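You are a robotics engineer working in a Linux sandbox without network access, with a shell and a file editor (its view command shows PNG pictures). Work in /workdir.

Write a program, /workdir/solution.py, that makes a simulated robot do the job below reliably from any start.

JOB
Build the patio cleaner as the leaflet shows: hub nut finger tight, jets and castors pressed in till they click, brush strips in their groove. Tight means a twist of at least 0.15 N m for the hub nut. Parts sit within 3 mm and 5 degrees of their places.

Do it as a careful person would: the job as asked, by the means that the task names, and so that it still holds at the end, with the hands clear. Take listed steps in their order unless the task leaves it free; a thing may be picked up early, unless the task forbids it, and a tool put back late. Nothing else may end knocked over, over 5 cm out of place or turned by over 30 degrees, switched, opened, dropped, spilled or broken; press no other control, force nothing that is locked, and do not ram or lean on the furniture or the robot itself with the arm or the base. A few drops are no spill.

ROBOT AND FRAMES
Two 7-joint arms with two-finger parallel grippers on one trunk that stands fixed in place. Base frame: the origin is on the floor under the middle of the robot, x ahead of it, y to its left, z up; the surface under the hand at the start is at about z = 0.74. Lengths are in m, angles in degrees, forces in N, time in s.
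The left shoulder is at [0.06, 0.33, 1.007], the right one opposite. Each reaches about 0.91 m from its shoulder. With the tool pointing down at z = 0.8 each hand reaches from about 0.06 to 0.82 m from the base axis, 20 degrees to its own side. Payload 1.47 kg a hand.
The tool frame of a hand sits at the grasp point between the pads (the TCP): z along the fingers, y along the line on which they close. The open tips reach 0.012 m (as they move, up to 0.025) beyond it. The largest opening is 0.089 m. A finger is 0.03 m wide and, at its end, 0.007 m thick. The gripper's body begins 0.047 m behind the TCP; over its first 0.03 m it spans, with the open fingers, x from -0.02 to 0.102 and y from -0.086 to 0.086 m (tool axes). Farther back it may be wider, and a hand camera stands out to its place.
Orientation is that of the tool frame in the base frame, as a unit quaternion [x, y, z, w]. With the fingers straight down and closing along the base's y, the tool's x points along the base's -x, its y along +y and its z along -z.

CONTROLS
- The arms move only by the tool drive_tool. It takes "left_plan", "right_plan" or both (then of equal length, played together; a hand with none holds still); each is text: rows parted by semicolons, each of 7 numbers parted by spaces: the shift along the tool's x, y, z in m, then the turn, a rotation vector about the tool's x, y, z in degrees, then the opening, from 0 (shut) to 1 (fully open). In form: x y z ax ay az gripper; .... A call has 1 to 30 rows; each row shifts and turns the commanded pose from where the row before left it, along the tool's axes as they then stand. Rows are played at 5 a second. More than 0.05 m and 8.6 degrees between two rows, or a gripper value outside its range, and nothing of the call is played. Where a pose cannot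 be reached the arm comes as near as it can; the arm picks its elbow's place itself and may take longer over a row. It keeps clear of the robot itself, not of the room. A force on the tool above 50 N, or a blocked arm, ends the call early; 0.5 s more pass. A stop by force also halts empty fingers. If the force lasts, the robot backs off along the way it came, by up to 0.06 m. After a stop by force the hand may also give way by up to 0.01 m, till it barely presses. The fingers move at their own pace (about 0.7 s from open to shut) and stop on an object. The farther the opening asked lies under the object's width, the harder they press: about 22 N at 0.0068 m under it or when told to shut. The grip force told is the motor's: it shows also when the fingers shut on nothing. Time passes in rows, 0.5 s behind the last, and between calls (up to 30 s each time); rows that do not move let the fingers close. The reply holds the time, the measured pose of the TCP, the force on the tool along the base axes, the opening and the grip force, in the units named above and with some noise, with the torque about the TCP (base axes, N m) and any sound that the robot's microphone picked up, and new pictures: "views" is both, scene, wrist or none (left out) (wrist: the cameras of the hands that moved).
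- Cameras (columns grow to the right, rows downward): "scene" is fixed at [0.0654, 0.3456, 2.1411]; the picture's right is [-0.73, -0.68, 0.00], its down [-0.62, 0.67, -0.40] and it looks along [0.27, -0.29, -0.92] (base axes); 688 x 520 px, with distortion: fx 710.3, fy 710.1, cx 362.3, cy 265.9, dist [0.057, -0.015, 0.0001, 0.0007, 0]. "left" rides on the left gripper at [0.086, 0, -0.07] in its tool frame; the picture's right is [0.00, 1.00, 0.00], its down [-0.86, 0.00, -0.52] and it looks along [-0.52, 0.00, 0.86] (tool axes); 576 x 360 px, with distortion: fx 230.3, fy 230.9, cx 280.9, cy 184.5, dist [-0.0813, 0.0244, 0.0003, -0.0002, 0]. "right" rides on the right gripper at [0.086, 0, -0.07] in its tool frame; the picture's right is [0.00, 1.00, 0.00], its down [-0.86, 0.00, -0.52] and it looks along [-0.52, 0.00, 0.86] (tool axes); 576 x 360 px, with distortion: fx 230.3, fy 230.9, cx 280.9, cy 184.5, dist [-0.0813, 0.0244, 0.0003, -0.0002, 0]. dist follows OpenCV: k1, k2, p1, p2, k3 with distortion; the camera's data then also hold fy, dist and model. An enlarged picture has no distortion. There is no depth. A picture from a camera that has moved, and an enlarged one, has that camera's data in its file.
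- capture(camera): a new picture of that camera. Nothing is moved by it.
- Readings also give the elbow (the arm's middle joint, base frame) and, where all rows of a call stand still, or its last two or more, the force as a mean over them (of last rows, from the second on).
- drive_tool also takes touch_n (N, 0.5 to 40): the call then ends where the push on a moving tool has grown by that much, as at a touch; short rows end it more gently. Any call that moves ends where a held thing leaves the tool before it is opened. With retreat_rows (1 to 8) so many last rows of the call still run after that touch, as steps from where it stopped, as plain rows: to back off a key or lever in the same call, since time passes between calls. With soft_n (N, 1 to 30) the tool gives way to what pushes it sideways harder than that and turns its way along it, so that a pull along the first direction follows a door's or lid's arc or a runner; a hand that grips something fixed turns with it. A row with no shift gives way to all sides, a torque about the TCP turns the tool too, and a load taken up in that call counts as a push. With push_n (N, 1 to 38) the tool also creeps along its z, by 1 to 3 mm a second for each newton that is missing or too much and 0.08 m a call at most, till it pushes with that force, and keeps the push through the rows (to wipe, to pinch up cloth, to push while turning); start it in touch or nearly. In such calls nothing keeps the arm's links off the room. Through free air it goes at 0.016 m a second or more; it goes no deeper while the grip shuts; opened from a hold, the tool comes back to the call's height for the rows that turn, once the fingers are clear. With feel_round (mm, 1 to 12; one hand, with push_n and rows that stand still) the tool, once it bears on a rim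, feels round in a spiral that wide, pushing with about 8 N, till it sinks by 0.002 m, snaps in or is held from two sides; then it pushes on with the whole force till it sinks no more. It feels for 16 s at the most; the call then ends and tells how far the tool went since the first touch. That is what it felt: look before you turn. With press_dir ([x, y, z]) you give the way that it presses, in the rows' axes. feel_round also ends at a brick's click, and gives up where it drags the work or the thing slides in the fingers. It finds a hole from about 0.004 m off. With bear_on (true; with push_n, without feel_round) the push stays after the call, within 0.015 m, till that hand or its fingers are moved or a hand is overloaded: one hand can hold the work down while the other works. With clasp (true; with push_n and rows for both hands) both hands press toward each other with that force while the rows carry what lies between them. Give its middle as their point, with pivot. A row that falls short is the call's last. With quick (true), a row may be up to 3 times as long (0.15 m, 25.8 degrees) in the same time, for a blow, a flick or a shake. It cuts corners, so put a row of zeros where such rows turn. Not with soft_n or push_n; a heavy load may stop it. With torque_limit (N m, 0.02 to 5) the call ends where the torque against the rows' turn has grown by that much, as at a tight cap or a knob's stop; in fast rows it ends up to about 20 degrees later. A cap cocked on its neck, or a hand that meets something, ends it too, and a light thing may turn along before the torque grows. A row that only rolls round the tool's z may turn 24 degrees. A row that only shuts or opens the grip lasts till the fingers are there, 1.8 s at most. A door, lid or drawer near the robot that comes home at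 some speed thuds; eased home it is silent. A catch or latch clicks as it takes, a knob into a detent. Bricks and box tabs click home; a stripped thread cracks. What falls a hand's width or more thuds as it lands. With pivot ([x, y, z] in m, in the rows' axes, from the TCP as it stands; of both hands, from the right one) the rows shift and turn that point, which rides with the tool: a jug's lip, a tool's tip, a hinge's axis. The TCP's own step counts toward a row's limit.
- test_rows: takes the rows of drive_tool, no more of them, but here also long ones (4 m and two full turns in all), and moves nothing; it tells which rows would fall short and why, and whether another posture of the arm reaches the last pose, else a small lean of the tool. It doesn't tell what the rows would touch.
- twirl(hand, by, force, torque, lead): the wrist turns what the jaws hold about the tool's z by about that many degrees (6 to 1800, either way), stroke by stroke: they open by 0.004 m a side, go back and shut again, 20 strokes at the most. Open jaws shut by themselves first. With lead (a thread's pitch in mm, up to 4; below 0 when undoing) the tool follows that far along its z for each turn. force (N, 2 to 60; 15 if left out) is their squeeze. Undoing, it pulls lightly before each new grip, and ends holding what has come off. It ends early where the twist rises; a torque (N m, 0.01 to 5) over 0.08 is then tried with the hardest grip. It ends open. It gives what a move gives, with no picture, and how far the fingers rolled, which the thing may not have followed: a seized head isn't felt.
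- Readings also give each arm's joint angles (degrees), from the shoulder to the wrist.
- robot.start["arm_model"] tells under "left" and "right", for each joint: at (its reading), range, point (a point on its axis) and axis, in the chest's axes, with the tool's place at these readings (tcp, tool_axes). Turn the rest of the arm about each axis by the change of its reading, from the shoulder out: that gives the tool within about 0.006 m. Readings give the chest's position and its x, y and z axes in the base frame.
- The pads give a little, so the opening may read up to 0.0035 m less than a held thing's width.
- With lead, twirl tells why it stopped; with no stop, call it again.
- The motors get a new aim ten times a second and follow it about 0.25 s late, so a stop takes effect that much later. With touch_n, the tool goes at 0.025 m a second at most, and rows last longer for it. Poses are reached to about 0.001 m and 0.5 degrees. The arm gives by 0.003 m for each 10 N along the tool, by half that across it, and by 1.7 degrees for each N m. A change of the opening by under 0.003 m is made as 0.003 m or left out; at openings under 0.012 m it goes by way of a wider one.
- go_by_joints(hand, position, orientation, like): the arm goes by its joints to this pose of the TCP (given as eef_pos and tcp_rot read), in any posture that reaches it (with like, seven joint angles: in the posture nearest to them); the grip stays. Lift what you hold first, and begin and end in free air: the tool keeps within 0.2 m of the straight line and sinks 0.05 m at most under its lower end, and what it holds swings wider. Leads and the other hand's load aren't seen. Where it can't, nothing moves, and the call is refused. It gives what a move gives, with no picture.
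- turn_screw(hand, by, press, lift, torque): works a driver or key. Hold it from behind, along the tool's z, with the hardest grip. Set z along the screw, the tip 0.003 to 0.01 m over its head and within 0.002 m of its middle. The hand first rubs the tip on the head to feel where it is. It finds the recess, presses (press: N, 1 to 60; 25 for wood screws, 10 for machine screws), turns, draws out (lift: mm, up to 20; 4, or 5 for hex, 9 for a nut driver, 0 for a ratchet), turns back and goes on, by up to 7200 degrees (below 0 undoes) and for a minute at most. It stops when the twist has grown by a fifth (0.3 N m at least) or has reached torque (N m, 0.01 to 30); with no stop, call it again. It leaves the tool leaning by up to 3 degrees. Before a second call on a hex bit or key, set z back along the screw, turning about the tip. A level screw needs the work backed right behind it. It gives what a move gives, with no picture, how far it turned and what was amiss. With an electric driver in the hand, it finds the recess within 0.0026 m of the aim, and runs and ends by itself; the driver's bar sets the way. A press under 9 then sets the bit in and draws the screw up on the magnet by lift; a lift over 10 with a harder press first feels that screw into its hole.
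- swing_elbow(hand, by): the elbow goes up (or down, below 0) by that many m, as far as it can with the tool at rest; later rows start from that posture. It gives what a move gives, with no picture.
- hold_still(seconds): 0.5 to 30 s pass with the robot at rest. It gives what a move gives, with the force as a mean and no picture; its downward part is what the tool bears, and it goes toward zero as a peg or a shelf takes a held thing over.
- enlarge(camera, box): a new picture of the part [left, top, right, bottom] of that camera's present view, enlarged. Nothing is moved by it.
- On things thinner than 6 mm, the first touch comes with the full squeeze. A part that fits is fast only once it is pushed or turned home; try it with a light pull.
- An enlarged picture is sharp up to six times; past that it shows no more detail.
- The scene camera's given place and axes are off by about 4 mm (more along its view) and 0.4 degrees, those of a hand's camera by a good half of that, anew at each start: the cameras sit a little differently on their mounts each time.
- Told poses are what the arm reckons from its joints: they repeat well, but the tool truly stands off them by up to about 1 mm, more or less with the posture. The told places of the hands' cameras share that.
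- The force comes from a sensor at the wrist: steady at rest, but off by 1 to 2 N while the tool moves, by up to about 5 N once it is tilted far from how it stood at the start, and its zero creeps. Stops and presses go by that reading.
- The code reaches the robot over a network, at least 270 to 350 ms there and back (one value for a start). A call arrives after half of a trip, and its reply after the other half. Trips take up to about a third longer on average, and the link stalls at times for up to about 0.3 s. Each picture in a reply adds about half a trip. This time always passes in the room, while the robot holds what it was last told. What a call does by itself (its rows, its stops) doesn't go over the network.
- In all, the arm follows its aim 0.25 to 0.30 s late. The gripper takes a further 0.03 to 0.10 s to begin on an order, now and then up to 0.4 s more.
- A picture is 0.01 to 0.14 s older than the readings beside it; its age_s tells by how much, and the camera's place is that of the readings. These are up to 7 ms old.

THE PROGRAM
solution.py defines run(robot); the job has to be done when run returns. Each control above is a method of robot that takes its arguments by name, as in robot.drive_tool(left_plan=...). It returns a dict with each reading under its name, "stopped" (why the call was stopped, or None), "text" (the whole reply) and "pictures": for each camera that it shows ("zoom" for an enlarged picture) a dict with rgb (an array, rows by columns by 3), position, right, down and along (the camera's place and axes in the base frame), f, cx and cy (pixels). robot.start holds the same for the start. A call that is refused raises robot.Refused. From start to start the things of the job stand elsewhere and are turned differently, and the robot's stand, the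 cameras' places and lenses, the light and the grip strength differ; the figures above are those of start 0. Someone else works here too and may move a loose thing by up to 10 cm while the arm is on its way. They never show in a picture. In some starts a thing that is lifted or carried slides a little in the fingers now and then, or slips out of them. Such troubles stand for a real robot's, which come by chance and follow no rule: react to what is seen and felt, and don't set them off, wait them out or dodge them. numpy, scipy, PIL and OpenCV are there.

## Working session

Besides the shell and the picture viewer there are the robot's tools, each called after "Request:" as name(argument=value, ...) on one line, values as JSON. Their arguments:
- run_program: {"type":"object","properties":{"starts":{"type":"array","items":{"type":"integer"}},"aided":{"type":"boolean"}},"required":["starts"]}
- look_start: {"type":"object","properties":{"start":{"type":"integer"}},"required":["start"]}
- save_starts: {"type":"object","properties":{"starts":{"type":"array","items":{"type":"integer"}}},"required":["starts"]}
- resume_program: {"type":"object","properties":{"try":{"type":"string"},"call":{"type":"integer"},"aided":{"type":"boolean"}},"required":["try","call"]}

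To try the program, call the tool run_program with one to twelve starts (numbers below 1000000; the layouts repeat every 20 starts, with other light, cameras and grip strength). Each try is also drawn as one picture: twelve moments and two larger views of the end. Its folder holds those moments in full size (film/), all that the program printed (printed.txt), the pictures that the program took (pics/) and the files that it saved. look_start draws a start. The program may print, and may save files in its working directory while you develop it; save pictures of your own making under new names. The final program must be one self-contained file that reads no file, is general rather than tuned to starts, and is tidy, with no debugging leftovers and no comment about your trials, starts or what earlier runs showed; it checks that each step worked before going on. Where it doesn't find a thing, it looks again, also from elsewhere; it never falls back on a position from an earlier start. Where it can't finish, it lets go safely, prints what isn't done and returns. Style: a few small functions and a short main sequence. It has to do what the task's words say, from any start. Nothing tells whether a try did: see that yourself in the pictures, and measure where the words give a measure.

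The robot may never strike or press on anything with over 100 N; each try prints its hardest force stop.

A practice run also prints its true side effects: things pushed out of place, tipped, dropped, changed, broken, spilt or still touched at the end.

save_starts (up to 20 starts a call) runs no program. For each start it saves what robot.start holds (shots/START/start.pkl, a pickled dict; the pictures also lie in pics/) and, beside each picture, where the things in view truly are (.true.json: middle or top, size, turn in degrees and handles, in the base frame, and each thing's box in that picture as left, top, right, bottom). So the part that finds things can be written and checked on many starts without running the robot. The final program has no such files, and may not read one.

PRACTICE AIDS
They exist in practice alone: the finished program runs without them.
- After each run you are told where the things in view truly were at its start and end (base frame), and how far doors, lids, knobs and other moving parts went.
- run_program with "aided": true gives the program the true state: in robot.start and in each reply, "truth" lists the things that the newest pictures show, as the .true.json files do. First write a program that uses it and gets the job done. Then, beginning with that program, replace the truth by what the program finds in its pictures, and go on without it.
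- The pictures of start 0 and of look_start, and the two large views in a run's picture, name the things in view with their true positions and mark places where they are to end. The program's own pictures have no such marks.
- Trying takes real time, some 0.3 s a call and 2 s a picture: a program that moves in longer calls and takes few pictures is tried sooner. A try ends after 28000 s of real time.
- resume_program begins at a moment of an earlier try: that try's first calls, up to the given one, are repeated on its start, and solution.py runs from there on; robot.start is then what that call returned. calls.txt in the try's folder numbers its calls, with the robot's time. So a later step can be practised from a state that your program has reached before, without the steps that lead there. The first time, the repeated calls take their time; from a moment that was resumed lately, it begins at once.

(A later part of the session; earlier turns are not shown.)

```bash
cd /workdir; wc -l src/*.py; cat src/g_job.py
```

```text
  106 src/a_base.py
  117 src/b_shapes.py
  166 src/c_sight.py
  293 src/d_world.py
  194 src/e_hand.py
  302 src/f_plan.py
  520 src/g_job.py
 1698 total


def choose_way(hands, world, part, attempt):
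    """The easiest way to take a part to a seat, or else to a place from which it can be taken there."""
    room, seats, daring = Room(world), release_poses(world, part.kind), 40 if attempt % 3 == 2 else 20
    ways = [way for hand in hands if world.is_due(part.kind)
            for way in transfers(hand, room, part, pinches(part)[0], daring, seats)]
    if all(way.cost > 12 for way in ways):
        places, costs = lay_downs(hands, world, part, 480)
        ways += [way._replace(to_seat=False) for hand in hands for rank, pinch in enumerate(pinches(part))
                 for way in transfers(hand, room, part, pinch, daring, places, costs + 4 + 2 * attempt + 3 * rank)]
    for way in sorted(ways, key=lambda way: way.cost + way.hand.is_parked()):
        take_turn(way.hand, world)
        if way.hand.can_reach(raised(way.start, 90), way.start, raised(way.start, 90), raised(way.end, 60), way.end):
            return way


def hardship(hand, world, poses):
    """How hard poses are for a hand that has to open a little in them; at a pinch it may graze things."""
    room, skin = Room(world), release_skin(hand.width)
    clear, grazing = room.burden(hand, poses, skin), room.burden(hand, poses, skin, -1.7)
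    return np.min([clear, grazing + 15, hand.effort(poses) + 500], 0)


def fingertips_on(hand, world, point, slants):
    """The easiest pose of the tool with its fingertips on a point."""
    outward = shift(*point) @ turn('z', azimuth(point - hand.shoulder))
    poses = np.array([outward @ turn('y', -slant) @ downward(roll) @ shift(0, 0, -fingertips(hand.width))
                      for slant in slants for roll in range(-90, 91, 30)])
    return poses[hardship(hand, world, poses).argmin()]


# ---------------------------------------------------------------- looking around

def park(hand, world):
    if not hand.is_parked():
        travel(hand, world, hand.rest)
        hand.unwind(hand.rest)


def take_turn(hand, world):
    """Parks the other hand; on a hand's first turn, its camera is calibrated on the deck."""
    park(hand.other, world)
    if hand.grey is None:
        bearing, deck = azimuth(world.deck[:3, 3] - hand.shoulder), around(world.deck[:3, 3] + 40 * UP, 100, 100)
        pictures = [one_view(hand, world, deck, apply(turn('z', bearing + roll), (out, 0, 250)), [bearing + roll])
                    for roll, out in ((-100, 80), (0, -30), (100, 80))]
        hand.mount, hand.grey, world.deck = calibrate(pictures, world.deck)
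        if hand.other.grey is None:
            world.lay_out(world.deck)


def find_workplace(hand):
    """Finds the deck and the leaflet, from one place after another; None if they don't show."""
    for x, y in ((520, 0), (480, 80), (560, -80)):
        target = np.array([x, y, BOARD])
        hand.unwind(view_pose(target, np.array([-40, 60, 450]), -20))
        deck, clear = find_deck(hand.picture(around(target, 170, 240)), DECK, shift(520, 0, BOARD), 200)
        if clear > 0.3:
            world = World(deck)
            take_turn(hand, world)
            beyond = around(deck[:3, 3] + (240, 0, 70), 110, 290, 60)
            picture = one_view(hand, world, beyond, np.array([-270, 60 + y, 340]), [-10])
            world.leaflet, clear = find_leaflet(picture, world.deck)
            if clear > 0.35:
                return world


def take_turn_at(hands, world, place):
    """Gives the turn to the hand that is nearer to a place, with its fingers out of its camera's way."""
    hand = min(hands, key=lambda hand: length(place - hand.shoulder) + 60 * hand.is_parked())
    take_turn(hand, world)
    hand.grip(FULL_OPENING)
    return hand


def scan(hands, world, places, sideways=0):
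    """Looks for the missing kinds of parts on a patch of the table round each place."""
    for place in places:
        offset = (world.deck[:3, 3] - place) * (0.25, 0.1, 0) + (0, sideways, 330)
        picture = one_view(take_turn_at(hands, world, place), world, around(place, 110, 185), offset, [0])
        world.add(find_parts([picture], world, [kind for kind in STANCES if world.lacks(kind)]))


def survey(hands, world):
    """Looks over the whole table, each time from other places; what is seen now counts for more than before."""
    world.phantoms = []
    world.doubt(world.loose)
    patches = [(x, y, 0) for y, way in ((300, 1), (0, -1), (-300, 1)) for x in (-120, 50, 220)[::way]]
    scan(hands, world, apply(world.board, patches), next(world.vantages))


def search_round(hands, world, place):
    world.doubt([part for part in world.loose if length(part.place - place) < 150])
    scan(hands, world, [np.array([place[0] + step, place[1], BOARD]) for step in (60, -60)])


def room_of(points, margin):
    return np.vstack([points[::7] + corner for corner in around(0, margin, margin)])


def inspect(hand, world, part):
    """The part as two close views show it; None if it isn't there."""
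    pictures, = two_views(hand, world, room_of(part.cloud, 12))
    found = [refine(pictures, world, part.kind, part.pose), *find_parts(pictures, world, [part.kind])]
    return max((other for other in found if other.quality > 0.38 and length(other.middle - part.middle) < 25),
               key=lambda other: other.quality, default=None)


def deck_room(world):
    return apply(world.deck, np.vstack([DECK.cloud[::40], around(58 * UP, 6, 6)]))


def overlooks_deck(pose):
    return apply(pose, MOUNT[:3, 3])[2] > BOARD + 110


def follow_deck(world, pictures, guess, widely=True):
    """Brings the poses of the deck and of the bar on it up to date; tells whether the deck was near the guess."""
    shape = world.deck_shape()
    guess, _ = fit(pictures, shape, guess, (3, 3, 1, 0.1, 0.1, 1), span=12 if widely else 4)
    pose, clear = spin_fit(pictures, shape, guess, range(-45, 45, 3) if widely else [0])
    if clear < 0.3:
        return False
    world.deck = shift(*pose[:2, 3], np.clip(pose[2, 3], BOARD - 1.5, BOARD + 1.5)) @ turn('z', azimuth(pose[:3, 0]))
    for bar in world.bar_poses():
        pose, _ = spin_fit(pictures, SHAPES['bar'], bar, range(-90, 90, 3) if widely else [0])
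        world.turn_bar(azimuth(pose[:3, 0]) - azimuth(bar[:3, 0]))
    return True


def refind_deck(hand, world):
    for height in (260, 330, 420):
        picture = one_view(hand, world, around(world.deck[:3, 3], height / 2, height / 2), np.array([-30, 0, height]))
        if (follow_deck(world, [picture], world.deck)
                or follow_deck(world, [picture], find_deck(picture, world.deck_shape(), world.deck, 130)[0])):
            break


def look_at_seat(hand, world, part):
    """A part that was put on a seat, as it shows there now."""
    before = inverse(world.deck) @ part.pose
    hand.grip(FULL_OPENING)
    for _ in range(3):
        seat = world.seat_of(Part(part.kind, world.deck @ before))
        clouds = np.vstack([apply(pose, part.shape.cloud) for pose in (seat, world.deck @ before)])
        close, wide = two_views(hand, world, room_of(clouds, 14), deck_room(world))
        if not follow_deck(world, wide, world.deck):
            refind_deck(hand, world)
        elif length((world.seat_of(Part(part.kind, world.deck @ before)) - seat)[:3, 3]) < 12:
            break
    seat = world.seat_of(Part(part.kind, world.deck @ before))
    guesses = [seat @ turn('z', yaw) for yaw in (range(-30, 31, 3) if part.kind == 'bar' else (0,))]
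    guesses += [raised(seat, 4), world.deck @ before]
    return Part(part.kind, *best_of(judge(close, part.shape, guess, (2, 3), span=2) for guess in guesses))


def measure_held(hand):
    """Brings the pose of the held part up to date, as it may have slid in the fingers; gives how clear it is."""
    part, pivot = hand.held, (fingertips(hand.width) - 6) * UP
    pictures = [hand.picture(apply(hand.aim, room_of(part.cloud, 6))).from_tool()]
    if part.kind == 'strip':
        guesses = [about(pivot, turn('z', yaw)) @ part.pose for yaw in np.arange(-4.5, 5, 1.5)]
        part.pose, clear = best_of(judge(pictures, part.shape, guess, (1, 0.3, 1, 0.5, 0.5, 1.5)) for guess in guesses)
    else:
        doubt, pitches = (2 if part.kind in ('bar', *LYING) else 0.3, 0.3, 2, 1.5, 4, 2), np.arange(-15, 16, 5)
        fits = [fit(pictures, part.shape, about(pivot, turn('y', pitch)) @ part.pose, doubt, 3 * (part.kind != 'bar'))
                for pitch in pitches]
        part.pose, clear = best_of((pose, clear - abs(pitch) / 300) for (pose, clear), pitch in zip(fits, pitches))
        if doubt[0] > 1:
            part.pose, clear = fit(pictures, part.shape, part.pose, doubt, reaches=(0.8, 0.5, 0.4))
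    return clear


# ---------------------------------------------------------------- handling

def let_go(hand, back=0):
    """Opens the fingers a little and draws them out, sideways off a strip's end; gives the part as it was held."""
    aside = hand.held.middle[0] * (hand.width > 20)
    part, hand.held = Part(hand.held.kind, hand.aim @ hand.held.pose), None
    hand.grip(hand.width + 8)
    clear = hand.aim @ (shift(-45 * np.sign(aside), 0, 0) if abs(aside) > 30 else shift(0, 0, -back))
    hand.move(clear, raised(clear, 15), stride=6)
    hand.move(raised(hand.aim, 40))
    return part


def pick(hand, world, part, way):
    """Takes a part, unless a last look shows that it no longer lies where it was seen."""
    back = shift(0, 0, -28)
    hand.grip(way.width + 14)
    if not travel(hand, world, raised(way.start @ back, 17)):
        return
    picture = hand.picture(room_of(part.cloud, 6))
    pose, clear = fit([picture], part.shape, part.pose, (1, 1, 0.4, 0.5, 0.5, 2), span=2)
    if clear < 0.35 and not Room(world).hides(part.middle, picture.eye[None] - part.middle):
        return
    pose = part.pose if clear < 0.35 else pose
    goal = pose @ inverse(part.pose) @ way.start
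    hand.grip(way.opening)
    hand.move(goal @ back)
    if hand.move(goal, stride=4, touch_n=4) or (inverse(hand.aim) @ goal)[2, 3] < 2:
        hand.grip(0)
    if hand.holds(way.width):
        hand.held = Part(part.kind, inverse(hand.aim) @ pose)
        hand.move(raised(hand.aim, 12), stride=6)
    else:
        hand.setbacks.append(goal)
        hand.grip(way.opening)
        hand.move(hand.aim @ back, raised(hand.aim @ back, 22), stride=10)


def sweep(hand, world, start, end, force):
    """Sets the shut fingers down and pushes with them along the table; gives how far they went."""
    hand.grip(0)
    if not travel(hand, world, raised(start, 35)):
        return np.zeros(3)
    if hand.move(start, stride=4, touch_n=3):
        hand.move(end, stride=4, touch_n=force)
    pushed = (hand.aim - start)[:3, 3] * (1, 1, 0)
    hand.move(raised(hand.aim, 40))
    return pushed


def shove(hand, world, part):
    """Pushes a part that can't be gripped where it is; gives it as it should then lie."""
    paths, costs = shoves(hand, world, part)
    if costs.min() == np.inf:
        return Part(part.kind, part.pose, 0.1)
    start, _, end = paths[costs.argmin()]
    hand.setbacks.append(start)
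    return Part(part.kind, shift(*0.9 * sweep(hand, world, start, end, 6)) @ part.pose)


def shift_deck(hands, world, part):
    """Pushes the deck by its hub a little away from a part that lies under it, but never far from its place."""
    hand, middle = take_turn_at(hands, world, world.deck[:3, 3]), world.deck[:3, 3]
    way = (world.board[:3, 3] + 30 * unit(middle - part.middle) - middle) * (1, 1, 0)
    hub, radius = shift(*middle) @ turn('z', azimuth(way)), 6 if world.lacks('nut') else 14
    starts = np.array([hub @ shift(-18 - radius, 0, 46 + fingertips(0)) @ downward(roll) for roll in (90, -90)])
    start = starts[hand.effort(starts).argmin()]
    sweep(hand, world, start, shift(*way + 5 * unit(way)) @ start, 15)
    hand.grip(FULL_OPENING)
    refind_deck(hand, world)


def swing_bar(hands, world, angle):
    """Turns the built-in bar between the open fingers, to uncover what may lie under it."""
    hand, opening = take_turn_at(hands, world, world.deck[:3, 3]), 22
    paths = np.array([[bar @ turn('z', step) @ shift(arm, 0, 5 + fingertips(opening)) @ downward(yaw)
                       for step in np.linspace(0, angle, 20)]
                      for bar in world.bar_poses() for arm in (50, -50) for yaw in (0, 180)])
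    path = paths[hand.effort(paths).max(1).argmin()]
    hand.grip(opening)
    if travel(hand, world, raised(path[0], 30)) and hand.move(path[0], stride=4, touch_n=3):
        hand.move(*path, touch_n=6)
        world.turn_bar(wrap(heading(hand.aim) - heading(path[0])))
    hand.move(raised(hand.aim, 40))
    hand.grip(FULL_OPENING)
    refind_deck(hand, world)


def hand_over(giver, world):
    """Passes a strip that is held by an end to the other hand, which takes its wall; gives the hand that has it."""
    taker, strip, back = giver.other, giver.held, shift(0, 0, -60)
    width, frames = pinches(strip)[0]
    grips = sorted(strip.pose @ frames @ turn('x', 180) @ shift(0, 0, 8 - fingertips(width)),
                   key=lambda grip: -abs(grip[0, 3]))
    facing = [shift(x, 0, 930) @ turn('z', -giver.sign * yaw) @ turn('y', -50) @ downward(roll)
              for x in (370, 410, 450) for yaw in (60, 75, 90) for roll in (90, -90)]
    pose, grip = min(itertools.product(facing, grips[:2]), key=lambda p: giver.effort(p[0]) + taker.effort(p[0] @ p[1]))
    taker.grip(width + 24)
    if travel(giver, world, pose) and travel(taker, world, pose @ grip @ back):
        taker.move(pose @ grip, stride=5, touch_n=4)
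        taker.grip(0)
        if taker.holds(width):
            giver.held, taker.held = None, Part('strip', inverse(taker.aim) @ pose @ strip.pose)
            giver, taker = taker, giver
        taker.grip(taker.width + 24)
        taker.move(taker.aim @ back, stride=10)
    park(taker, world)
    return giver


def lay_down(hand, world, picked):
    """Lays the held part where it is handy for a new grip; gives it as it should then lie, or None if it is lost."""
    targets, extra = lay_downs((hand, hand.other), world, picked, 4000)
    ends = targets @ inverse(hand.held.pose)
    end = ends[np.argmin(extra + hardship(hand, world, ends))]
    descent = 30 + 12 * (picked.kind == 'strip') if travel(hand, world, raised(end, 30)) else 300
    if hand.held:
        hand.move(raised(hand.aim, -descent), stride=2, touch_n=3)
    if hand.held:
        part = let_go(hand, 25)
        return Part(part.kind, world.rested(part))


def line_up(hand, world, again):
    """Brings the held part over a free seat; gives the tool's pose for letting it go, or None."""
    kind, measured = hand.held.kind, False
    rise = ENTRY[kind][0] - ENTRY[kind][1] + 15
    for step in range(6):
        ends = release_poses(world, kind) @ inverse(hand.held.pose)
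        changes = np.array([length(difference(hand.aim, raised(end, rise))) for end in ends])
        costs = hardship(hand, world, ends) + measured * np.minimum(changes, 30) / 5
        best = costs.argmin()
        if costs[best] >= 50:
            return None
        if measured and changes[best] < 10:
            return ends[best]
        measured = travel(hand, world, raised(ends[best], rise))
        if not hand.holds(GRIPPED[kind][1]):
            return None
        measure_held(hand)
        sure = not again
        if overlooks_deck(hand.aim):
            sure = follow_deck(world, [hand.picture(deck_room(world))], world.deck, widely=False)
        if not sure and step == 0:
            refind_deck(hand, world)
            measured = False
        if not hand.held:
            return None


def touch_down(hand, end, height, past, stride, force):
    """Comes down on a pose from a height, and a little past it if nothing is felt; gives how far over it that ends."""
    hand.drive(hand.route([raised(end, height)]) + [raised(end, height)])
    hand.move(raised(end, -past), stride=stride, touch_n=force)
    return hand.aim[2, 3] - end[2, 3]


def lower_in(hand, end):
    """Lowers the held part onto its seat, pushing and then feeling round if it catches; tells whether it went in."""
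    depth = ENTRY[hand.held.kind][0] - ENTRY[hand.held.kind][1]
    entered = end[2, 3] + depth - 4.5
    if touch_down(hand, end, depth + 4, 0, 2, 6) < 2:
        return True
    if hand.held:
        hand.push(8, min(1 + (hand.aim - end)[2, 3] / 6, 6))
    if hand.held and hand.aim[2, 3] > entered:
        hand.push(8, 1, feel_round=3)
    return hand.aim[2, 3] < entered


def lower_strip(hand, end, again):
    """Lowers the held strip into the groove; tells whether it went in.

    The hand's camera can't tell how far a strip has slid down in the fingers; a touch above the rim does.
    """
    depth = ENTRY['strip'][0]
    height = touch_down(hand, end, depth + 4, 2, 2, 6)
    if height > depth + 1.5 and hand.held:
        hand.held.pose = inverse(hand.aim) @ raised(hand.aim @ hand.held.pose, depth - height)
        return False
    if height > 2 and hand.held:
        hand.push(8, 1 + height / 6)
    if hand.aim[2, 3] > end[2, 3] + 2 and hand.held and again:
        hand.push(8, 1, feel_round=3)
    return hand.aim[2, 3] < end[2, 3] + (depth - 2 if again else 2)


def tap_in(hand, end):
    """Taps the held nut on the spindle's top, off and then round its middle; tells whether it sank onto the tip."""
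    spots = [(0, 4.5), (0, 0), (1.6, 0), (-1.6, 0), (0.8, 1.4), (-0.8, -1.4), (-0.8, 1.4), (0.8, -1.4), (3, 0), (-3, 0)]
    top = -np.inf
    for spot in spots:
        aside = shift(*apply(downward(heading(end)), (*spot, 0)))
        height = touch_down(hand, aside @ end, 6, 4, 1, 3)
        if not hand.held or height < top - 1.3:
            return True
        top = max(top, height)
        hand.move(raised(hand.aim, 3))
    return False


def has_tipped(hand):
    """Whether the held part has given way in the fingers, as it does where its stem misses the hole."""
    before = hand.held.pose
    return measure_held(hand) < 0.4 or length(difference(before, hand.held.pose)) > 10


def put_in(hand, world):
    """Puts the held part on a seat; gives it as it was let go there, or None."""
    kind = hand.held.kind
    for again in (False, True, True):
        end = line_up(hand, world, again) if hand.held else None
        if end is None:
            return None
        went_in = (tap_in(hand, end) if kind == 'nut' else
                   lower_strip(hand, end, again) if kind == 'strip' else lower_in(hand, end))
        if went_in and hand.held and not (kind in LYING and has_tipped(hand)):
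            return let_go(hand)
        hand.move(raised(hand.aim, 15), stride=5)


def screw_down(hand, world, nut):
    """Runs the nut down the spindle; tells whether it came tight, twice over."""
    width, tight = GRIPPED['nut'][1], 0
    hand.grip(width + 10)
    pose = fingertips_on(hand, world, nut.place + 4.5 * UP, (0,))
    if not travel(hand, world, raised(pose, 25)):
        return False
    hand.move(pose, stride=4, touch_n=4)
    hand.grip(0)
    for _ in range(6 * hand.holds(width)):
        running = hand.call('twirl', by=720, force=15, torque=0.2, lead=1.5)
        tight = tight + 1 if 'torque asked for' in str(hand.reply['stopped']) else 0
        if tight == 2 or not (running or tight):
            break
    hand.grip(width + 14)
    hand.move(raised(hand.aim, 50))
    return tight == 2


def press_home(hand, world, part):
    """Presses with the shut fingertips on top of a part, harder and harder; tells whether it clicked."""
    hand.grip(0)
    hand.clicked = False
    top = np.r_[part.place[:2], world.seat_of(part)[2, 3] + part.shape.cloud[:, 2].max()]
    pose = fingertips_on(hand, world, top, (0, 10, 20))
    if not travel(hand, world, raised(pose, 15)):
        return False
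    hand.move(pose, stride=3, touch_n=3)
    for force in (14, 19, 24, 30, 36):
        if not hand.clicked and hand.aim[2, 3] > pose[2, 3] - 9:
            hand.push(force, 1.4)
    hand.move(raised(hand.aim, 30))
    return hand.clicked


def is_seated(world, part, height=2.2, tilt=4.5):
    """Whether a part is on a free seat, no more than this much too high and tilted."""
    offset = part.place - world.seat_of(part)[:3, 3]
    return (part.quality > 0.35 and length(offset[:2]) < 4 and -3 < offset[2] < height
            and angle_between(part.pose[:3, 2], UP) < (2 if part.kind == 'strip' else tilt))


def secure(hand, world, part):
    """Makes a part fast on its seat, checks it and notes it as built in; gives it as it then shows, or None."""
    tight = part.kind == 'nut' and screw_down(hand, world, part)
    clicked = part.kind in LYING and press_home(hand, world, part)
    seen = look_at_seat(hand, world, part)
    if (tight and is_seated(world, seen, 4, 10)) if part.kind == 'nut' else (clicked or is_seated(world, seen)):
        pose = seen.pose if part.kind == 'bar' else world.seat_of(seen)
        world.built.append(Part(part.kind, inverse(world.deck) @ pose))
    return seen if seen.quality > 0.35 else None


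# ---------------------------------------------------------------- the job

def fetch(hand, world, part, way):
    """Picks a part up and takes it to a seat or to a handier place; gives it as it then lies, if that is known."""
    if way.to_seat and not overlooks_deck(raised(way.end, 15)):
        refind_deck(hand, world)
    pick(hand, world, part, way)
    if not hand.held:
        world.doubt([part])
        return part
    if way.to_seat and (seated := put_in(hand, world)):
        return secure(hand, world, seated)
    world.snags.append(part.middle)
    if is_cradled(part) and hand.held:
        hand = hand_over(hand, world)
        part = Part(part.kind, hand.aim @ hand.held.pose) if hand.held else part
    return hand.held and lay_down(hand, world, part)


def handle(hands, world, sighted, attempt):
    """Takes the next step toward building in a part."""
    hand, lacking = take_turn_at(hands, world, sighted.place), world.lacks(sighted.kind)
    part = inspect(hand, world, sighted)
    world.loose.remove(sighted)
    if part is None:
        if sighted.quality < 1:
            world.phantoms.append(sighted)
        return search_round(hands, world, sighted.place)
    slack = (12 if attempt % 3 else 6, 10) if part.kind in ('nut', *LYING) else ()
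    if world.is_due(part.kind) and is_seated(world, part, *slack):
        part = secure(hand, world, part)
    elif way := choose_way(hands, world, part, attempt):
        hand, part = way.hand, fetch(way.hand, world, part, way)
    elif attempt % 4 < 3 and (angle := world.swing_from(part)):
        swing_bar(hands, world, angle)
    elif attempt % 4 < 3 and world.is_under_deck(part):
        shift_deck(hands, world, part)
    elif attempt % 4 or not world.crowding(part):
        part = shove(hand, world, part)
    if world.lacks(sighted.kind) == lacking:
        world.add([part] if part else [])
        if not part or part.quality < 0.4:
            search_round(hands, world, part.place if part else hand.aim[:3, 3])


def install(hands, world, kind):
    """Builds in one more part of a kind, after a setback clearing its neighbours away; tells whether that worked."""
    lacking = world.lacks(kind)
    for attempt in range(16):
        known = [part for part in world.loose if part.kind == kind]
        if known:
            handle(hands, world, attempt % 2 and world.crowding(known[0]) or known[0], attempt)
        else:
            if attempt % 2 and world.bar_poses():
                swing_bar(hands, world, 60)
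            survey(hands, world)
        if world.lacks(kind) < lacking:
            return True
    return False


def run(robot):
    left, right = hands = Hand(robot, 'left'), Hand(robot, 'right')
    left.other, right.other = right, left
    right.unwind(right.rest)
    world = find_workplace(left)
    if world is None:
        return print('Not done: anything, as the deck and the leaflet were not found.')
    if not all(install(hands, world, kind) for kind in COUNTS for _ in range(COUNTS[kind])):
        print('Not done:', ', '.join(f'{world.lacks(kind)} x {kind}' for kind in COUNTS if world.lacks(kind)))
    for hand in hands:
        park(hand, world)
```

```bash
cd /workdir; cat src/e_hand.py; cat src/a_base.py
```

```text
# ---------------------------------------------------------------- the hands

UPPER_ARM, FOREARM, WRIST_OFFSET, TOOL_LENGTH, FULL_OPENING = 297.7, 351.2, 76, 246.8, 89


def downward(yaw):
    """The tool pointing down, with its camera toward this azimuth."""
    return turn('z', yaw) @ turn('x', 180)


def lean(pose):
    return swing(-UP, pose[:3, 2])


def heading(pose):
    """The yaw that a tool would have if it were set upright by the shortest way."""
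    return np.degrees(np.arctan2(pose[..., 1, 0] + pose[..., 0, 1], pose[..., 0, 0] - pose[..., 1, 1]))


def fingertips(width):
    """How far the fingers reach beyond the TCP at an opening."""
    return np.sqrt(55 ** 2 - (width / 2 - 9) ** 2) - 30


def corner_angle(a, b, opposite):
    return np.arccos((a * a + b * b - opposite * opposite) / (2 * a * b))


class Hand:
    """One arm with its gripper and camera.

    The aim is the pose that it was last told to take. A held part has its pose in the tool's frame.
    """

    def __init__(self, robot, side):
        self.robot, self.side, self.sign = robot, side, 1 if side == 'left' else -1
        self.shoulder = np.array([60, 330 * self.sign, 1007])
        self.rest = shift(230, 530 * self.sign, 1030) @ downward(45 * self.sign)
        self.lens, self.mount, self.grey = robot.start['pictures'][side], MOUNT, None
        self.held, self.clicked, self.setbacks = None, False, []
        self.note(robot.start)
        self.aim, self.opening = self.pose, self.width

    def note(self, reply):
        self.reply, self.width = reply, 1000 * reply[self.side + '_grip_width']
        self.angles = np.array(reply[self.side + '_joint angles'])
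        self.clicked |= 'heard: snap' in reply['text'] or 'heard: click' in reply['text']
        self.pose = frame(Rotation.from_quat(reply[self.side + '_tcp_rot']).as_matrix(),
                          1000 * np.array(reply[self.side + '_eef_pos']))
        if self.width < 2:
            self.held = None

    def send(self, control, **arguments):
        """Uses a control of the robot and notes the reply; tells whether the call ran to its end."""
        try:
            self.note(getattr(self.robot, control)(**arguments))
        except self.robot.Refused:
            return False
        return not self.reply['stopped'] and 'out of reach' not in self.reply['text']

    def posture(self, poses):
        """The joint angles that reach poses with the elbow upright, and the wrist's place from the shoulder."""
        axis = poses[..., :3, 2]
        flange = poses[..., :3, 3] - self.shoulder - TOOL_LENGTH * axis
        hinge = unit(np.cross(flange, axis))
        for _ in range(5):
            wrist = flange + WRIST_OFFSET * np.cross(hinge, axis)
            span = np.clip(length(wrist), 60, UPPER_ARM + FOREARM - 1)
            bearing, polar = np.radians(azimuth(wrist)), np.arccos(unit(wrist)[..., 2])
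            upper = polar - corner_angle(UPPER_ARM, span, FOREARM) - 0.177
            lower = polar + corner_angle(FOREARM, span, UPPER_ARM) + 0.223
            forearm = np.stack([np.sin(lower) * np.cos(bearing), np.sin(lower) * np.sin(bearing), np.cos(lower)], -1)
            hinge = unit(np.cross(forearm, axis))
        twist, bend, roll = (np.arctan2((np.cross(a, b) * pivot).sum(-1), (a * b).sum(-1)) for a, b, pivot in (
            (np.cross(UP, forearm), hinge, forearm), (forearm, axis, hinge), (hinge, -poses[..., :3, 1], axis)))
        angles = np.stack([bearing, upper, 0 * upper, lower - upper, twist, bend, roll], -1)
        return np.degrees(angles) * np.resize([-self.sign, 1], 7), wrist

    def effort(self, poses):
        """How awkward poses are for the arm; infinite where they are out of its safe reach."""
        angles, wrist = self.posture(poses)
        twist, bend, roll = np.abs(np.moveaxis(angles, -1, 0)[4:])
        slant = angle_between(poses[..., :3, 2], -UP)
        reach, ahead = length(wrist), wrist[..., 0]
        from_other_arm = np.hypot(ahead - 40, np.maximum(self.sign * wrist[..., 1] + 630, 0))
        margins = np.array([(638 - reach) / 40, (reach - 150) / 40, (ahead - 80) / 50, (from_other_arm - 240) / 40,
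                            (120 - twist) / 50, (bend - 12) / 10, (155 - roll) / 30, (73 - slant) / 5])
        effort = (slant / 25) ** 2 + slant / 30 + (roll / 90) ** 2 + 4 * (np.maximum(1 - margins, 0) ** 2).sum(0)
        for pose in self.setbacks:
            effort += 8 * np.all(np.abs(poses - pose)[..., :2, :] < (0.3, 0.3, 0.3, 12), (-2, -1))
        return np.where(margins.min(0) > 0, effort, np.inf)

    def winding(self, pose, angles):
        """A pose's heading, counted on past half a turn where these joint angles have wound the wrist so far."""
        bearing = azimuth(pose[:3, 3] - TOOL_LENGTH * pose[:3, 2] - self.shoulder)
        rough = bearing + self.sign * (angles[4] * np.cos(np.radians(angles[5])) + angles[6])
        return rough + wrap(heading(pose) - rough)

    def route(self, goals, stride=45, angle=8.3):
        """Poses in small steps from the aim through the goals, by ways that the wrist has room for."""
        poses, yaw = [self.aim], self.winding(self.aim, self.angles)
        for goal in goals:
            start, roll = poses[-1], wrap(heading(goal) - yaw)
            if abs(roll) > 20:
                roll = self.winding(goal, self.posture(goal)[0]) - yaw
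            a, b, path = lean(start), lean(goal), goal[:3, 3] - start[:3, 3]
            midway = (a + b) / 2 * (a @ b > 0)
            tilt = 2 * max(length(a - midway), length(b - midway))
            for share in np.linspace(0, 1, 2 + int(max(length(path) / stride, (tilt + abs(roll)) / angle)))[1:]:
                leaning = midway + abs(2 * share - 1) * ((a if share < 0.5 else b) - midway)
                poses.append(nudge(np.r_[start[:3, 3] + share * path, leaning]) @ downward(yaw + share * roll))
            yaw += roll
        return poses[1:]

    def plan(self, poses):
        steps = [difference(np.eye(4), inverse(a) @ b) for a, b in zip([self.aim, *poses], poses)]
        rows = [(*step[:3] / 1000, *step[3:], self.opening / FULL_OPENING) for step in steps]
        return {self.side + '_plan': '; '.join(' '.join(f'{value:.5f}' for value in row) for row in rows)}

    def can_reach(self, *goals):
        try:
            return 'fall short' not in self.robot.test_rows(**self.plan(self.route(goals, 600, 45)))['text']
        except self.robot.Refused:
            return False

    def drive(self, poses, **options):
        """Goes through the poses; tells whether it got to the last."""
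        for first in range(0, len(poses), 30):
            if not self.send('drive_tool', **self.plan(poses[first:first + 30]), **options):
                self.aim = self.pose
                return False
            self.aim = poses[first:first + 30][-1]
        return True

    def move(self, *goals, stride=45, **options):
        return self.drive(self.route(goals, stride), **options)

    def catch_up(self):
        """Waits till the arm has caught up with its aim."""
        for _ in range(4):
            if length(difference(self.aim, self.pose)) < 2 or not self.drive([self.aim] * 2):
                break

    def call(self, control, **arguments):
        finished = self.send(control, hand=self.side, **arguments)
        self.aim = self.pose
        return finished

    def unwind(self, pose):
        """Goes by the joints to a pose high over the table, in the upright posture; tells whether it could."""
        return self.call('go_by_joints', position=list(pose[:3, 3] / 1000), like=list(self.posture(pose)[0]),
                         orientation=list(Rotation.from_matrix(pose[:3, :3]).as_quat()))

    def untangle(self):
        """Rises into free air and takes the upright posture there."""
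        self.move(raised(self.aim, max(0, 930 - self.aim[2, 3])))
        outward = (self.aim[:3, 3] - self.shoulder) * (1, 1, 0)
        pose = shift(*self.shoulder + 400 * unit(outward)) @ downward(azimuth(outward))
        if not self.unwind(pose):
            self.move(pose)
            self.unwind(pose)

    def grip(self, opening):
        if self.opening != min(opening, FULL_OPENING):
            self.opening = min(opening, FULL_OPENING)
            self.drive([self.aim])

    def is_parked(self):
        return length(self.aim[:3, 3] - self.rest[:3, 3]) < 20

    def holds(self, width):
        return self.opening == 0 and abs(self.width - width) < 3.5

    def push(self, force, seconds, **options):
        """Presses down; a hard push is aimed a little inward, because the arm gives outward under it."""
        way = unit(-UP - 0.2 * (force > 10) * unit((self.aim[:3, 3] - self.shoulder) * (1, 1, 0)))
        self.drive([self.aim] * round(5 * seconds), push_n=force, press_dir=list(way @ self.aim[:3, :3]), **options)
        self.aim = self.pose

    def picture(self, points):
        """An enlarged picture of the room that these points span."""
        local = apply(inverse(self.aim @ self.mount), points)
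        lens, size = self.lens, np.array(self.lens['rgb'].shape[1::-1])
        matrix = np.array([[lens['f'], 0, lens['cx']], [0, lens['fy'], lens['cy']], [0, 0, 1]])
        rays = np.c_[np.clip(local[:, :2] / np.maximum(local[:, 2:], 1), -1.4, 1.4), np.ones(len(local))]
        pixels = cv2.projectPoints(rays, np.zeros(3), np.zeros(3), matrix, np.array(lens['dist']))[0][:, 0]
        half = size / 2 * np.clip(np.max(np.ptp(pixels, axis=0) / size), 1 / 5, 1)
        middle = np.clip((pixels.min(0) + pixels.max(0)) / 2, half, size - half)
        reply = self.robot.enlarge(camera=self.side, box=[round(v) for v in np.r_[middle - half, middle + half]])
        picture = Picture(reply['pictures']['zoom'], self.mount, self.grey)
        self.aim = picture.tool
        return picture
"""Builds the patio cleaner: hub stack, jets, castors and brush strips.

Lengths are in mm, angles in degrees, forces in N. A pose is a 4 x 4 matrix in the base frame.
"""
import collections
import copy
import itertools

import cv2
import numpy as np
from scipy import ndimage
from scipy.optimize import least_squares
from scipy.spatial import ConvexHull, cKDTree
from scipy.spatial.transform import Rotation

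TABLE, BOARD = 740.0, 750.0
UP = np.array([0.0, 0.0, 1.0])


# ---------------------------------------------------------------- geometry

def frame(axes=np.eye(3), origin=(0, 0, 0)):
    pose = np.eye(4)
    pose[:3, :3], pose[:3, 3] = axes, origin
    return pose


def shift(x, y, z):
    return frame(origin=(x, y, z))


def turn(axis, angle):
    return frame(Rotation.from_euler(axis, angle, degrees=True).as_matrix())


def nudge(step):
    """The pose of a shift and a rotation vector."""
    return frame(Rotation.from_rotvec(step[3:], degrees=True).as_matrix(), step[:3])


def difference(a, b):
    """The shift and rotation vector, in the base's axes, that lead from pose a to pose b."""
    return np.r_[b[:3, 3] - a[:3, 3], Rotation.from_matrix(b[:3, :3] @ a[:3, :3].T).as_rotvec(degrees=True)]


def stepped(pose, step):
    """The pose that lies this difference away."""
    return frame(nudge(step)[:3, :3] @ pose[:3, :3], pose[:3, 3] + step[:3])


def apply(pose, points):
    return (np.reshape(points, (-1, 3)) @ pose[:3, :3].T + pose[:3, 3]).reshape(np.shape(points))


def inverse(pose):
    return frame(pose[:3, :3].T, -pose[:3, 3] @ pose[:3, :3])


def length(vectors):
    return np.sqrt(np.einsum('...i,...i', vectors, vectors))


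def unit(vectors):
    return vectors / (length(vectors)[..., None] + 1e-12)


def azimuth(vector):
    return np.degrees(np.arctan2(vector[..., 1], vector[..., 0]))


def angle_between(a, b):
    return np.degrees(np.arccos(np.clip(unit(a) @ unit(b), -1, 1)))


def swing(a, b):
    """The shortest turn that takes one direction to another, as a rotation vector."""
    return unit(np.cross(a, b)) * angle_between(a, b)


def rotation(vector):
    return nudge(np.r_[0, 0, 0, vector])


def about(point, motion):
    """A motion made about this point in place of the origin."""
    return shift(*point) @ motion @ shift(*np.negative(point))


def raised(pose, height):
    return shift(0, 0, height) @ pose


def around(centre, x, y, z=0):
    """The corners of a box with these half sizes."""
    return centre + np.array(list(itertools.product((-x, x), (-y, y), (-z, z))))


def wrap(angle):
    return (angle + 180) % 360 - 180


def spread(low, high, pitch):
    """The middles of equal steps, each at most a pitch long, between two values or points."""
    count = max(1, int(np.ceil(np.linalg.norm(np.subtract(high, low)) / pitch)))
    return np.linspace(low, high, 2 * count + 1)[1::2]
```

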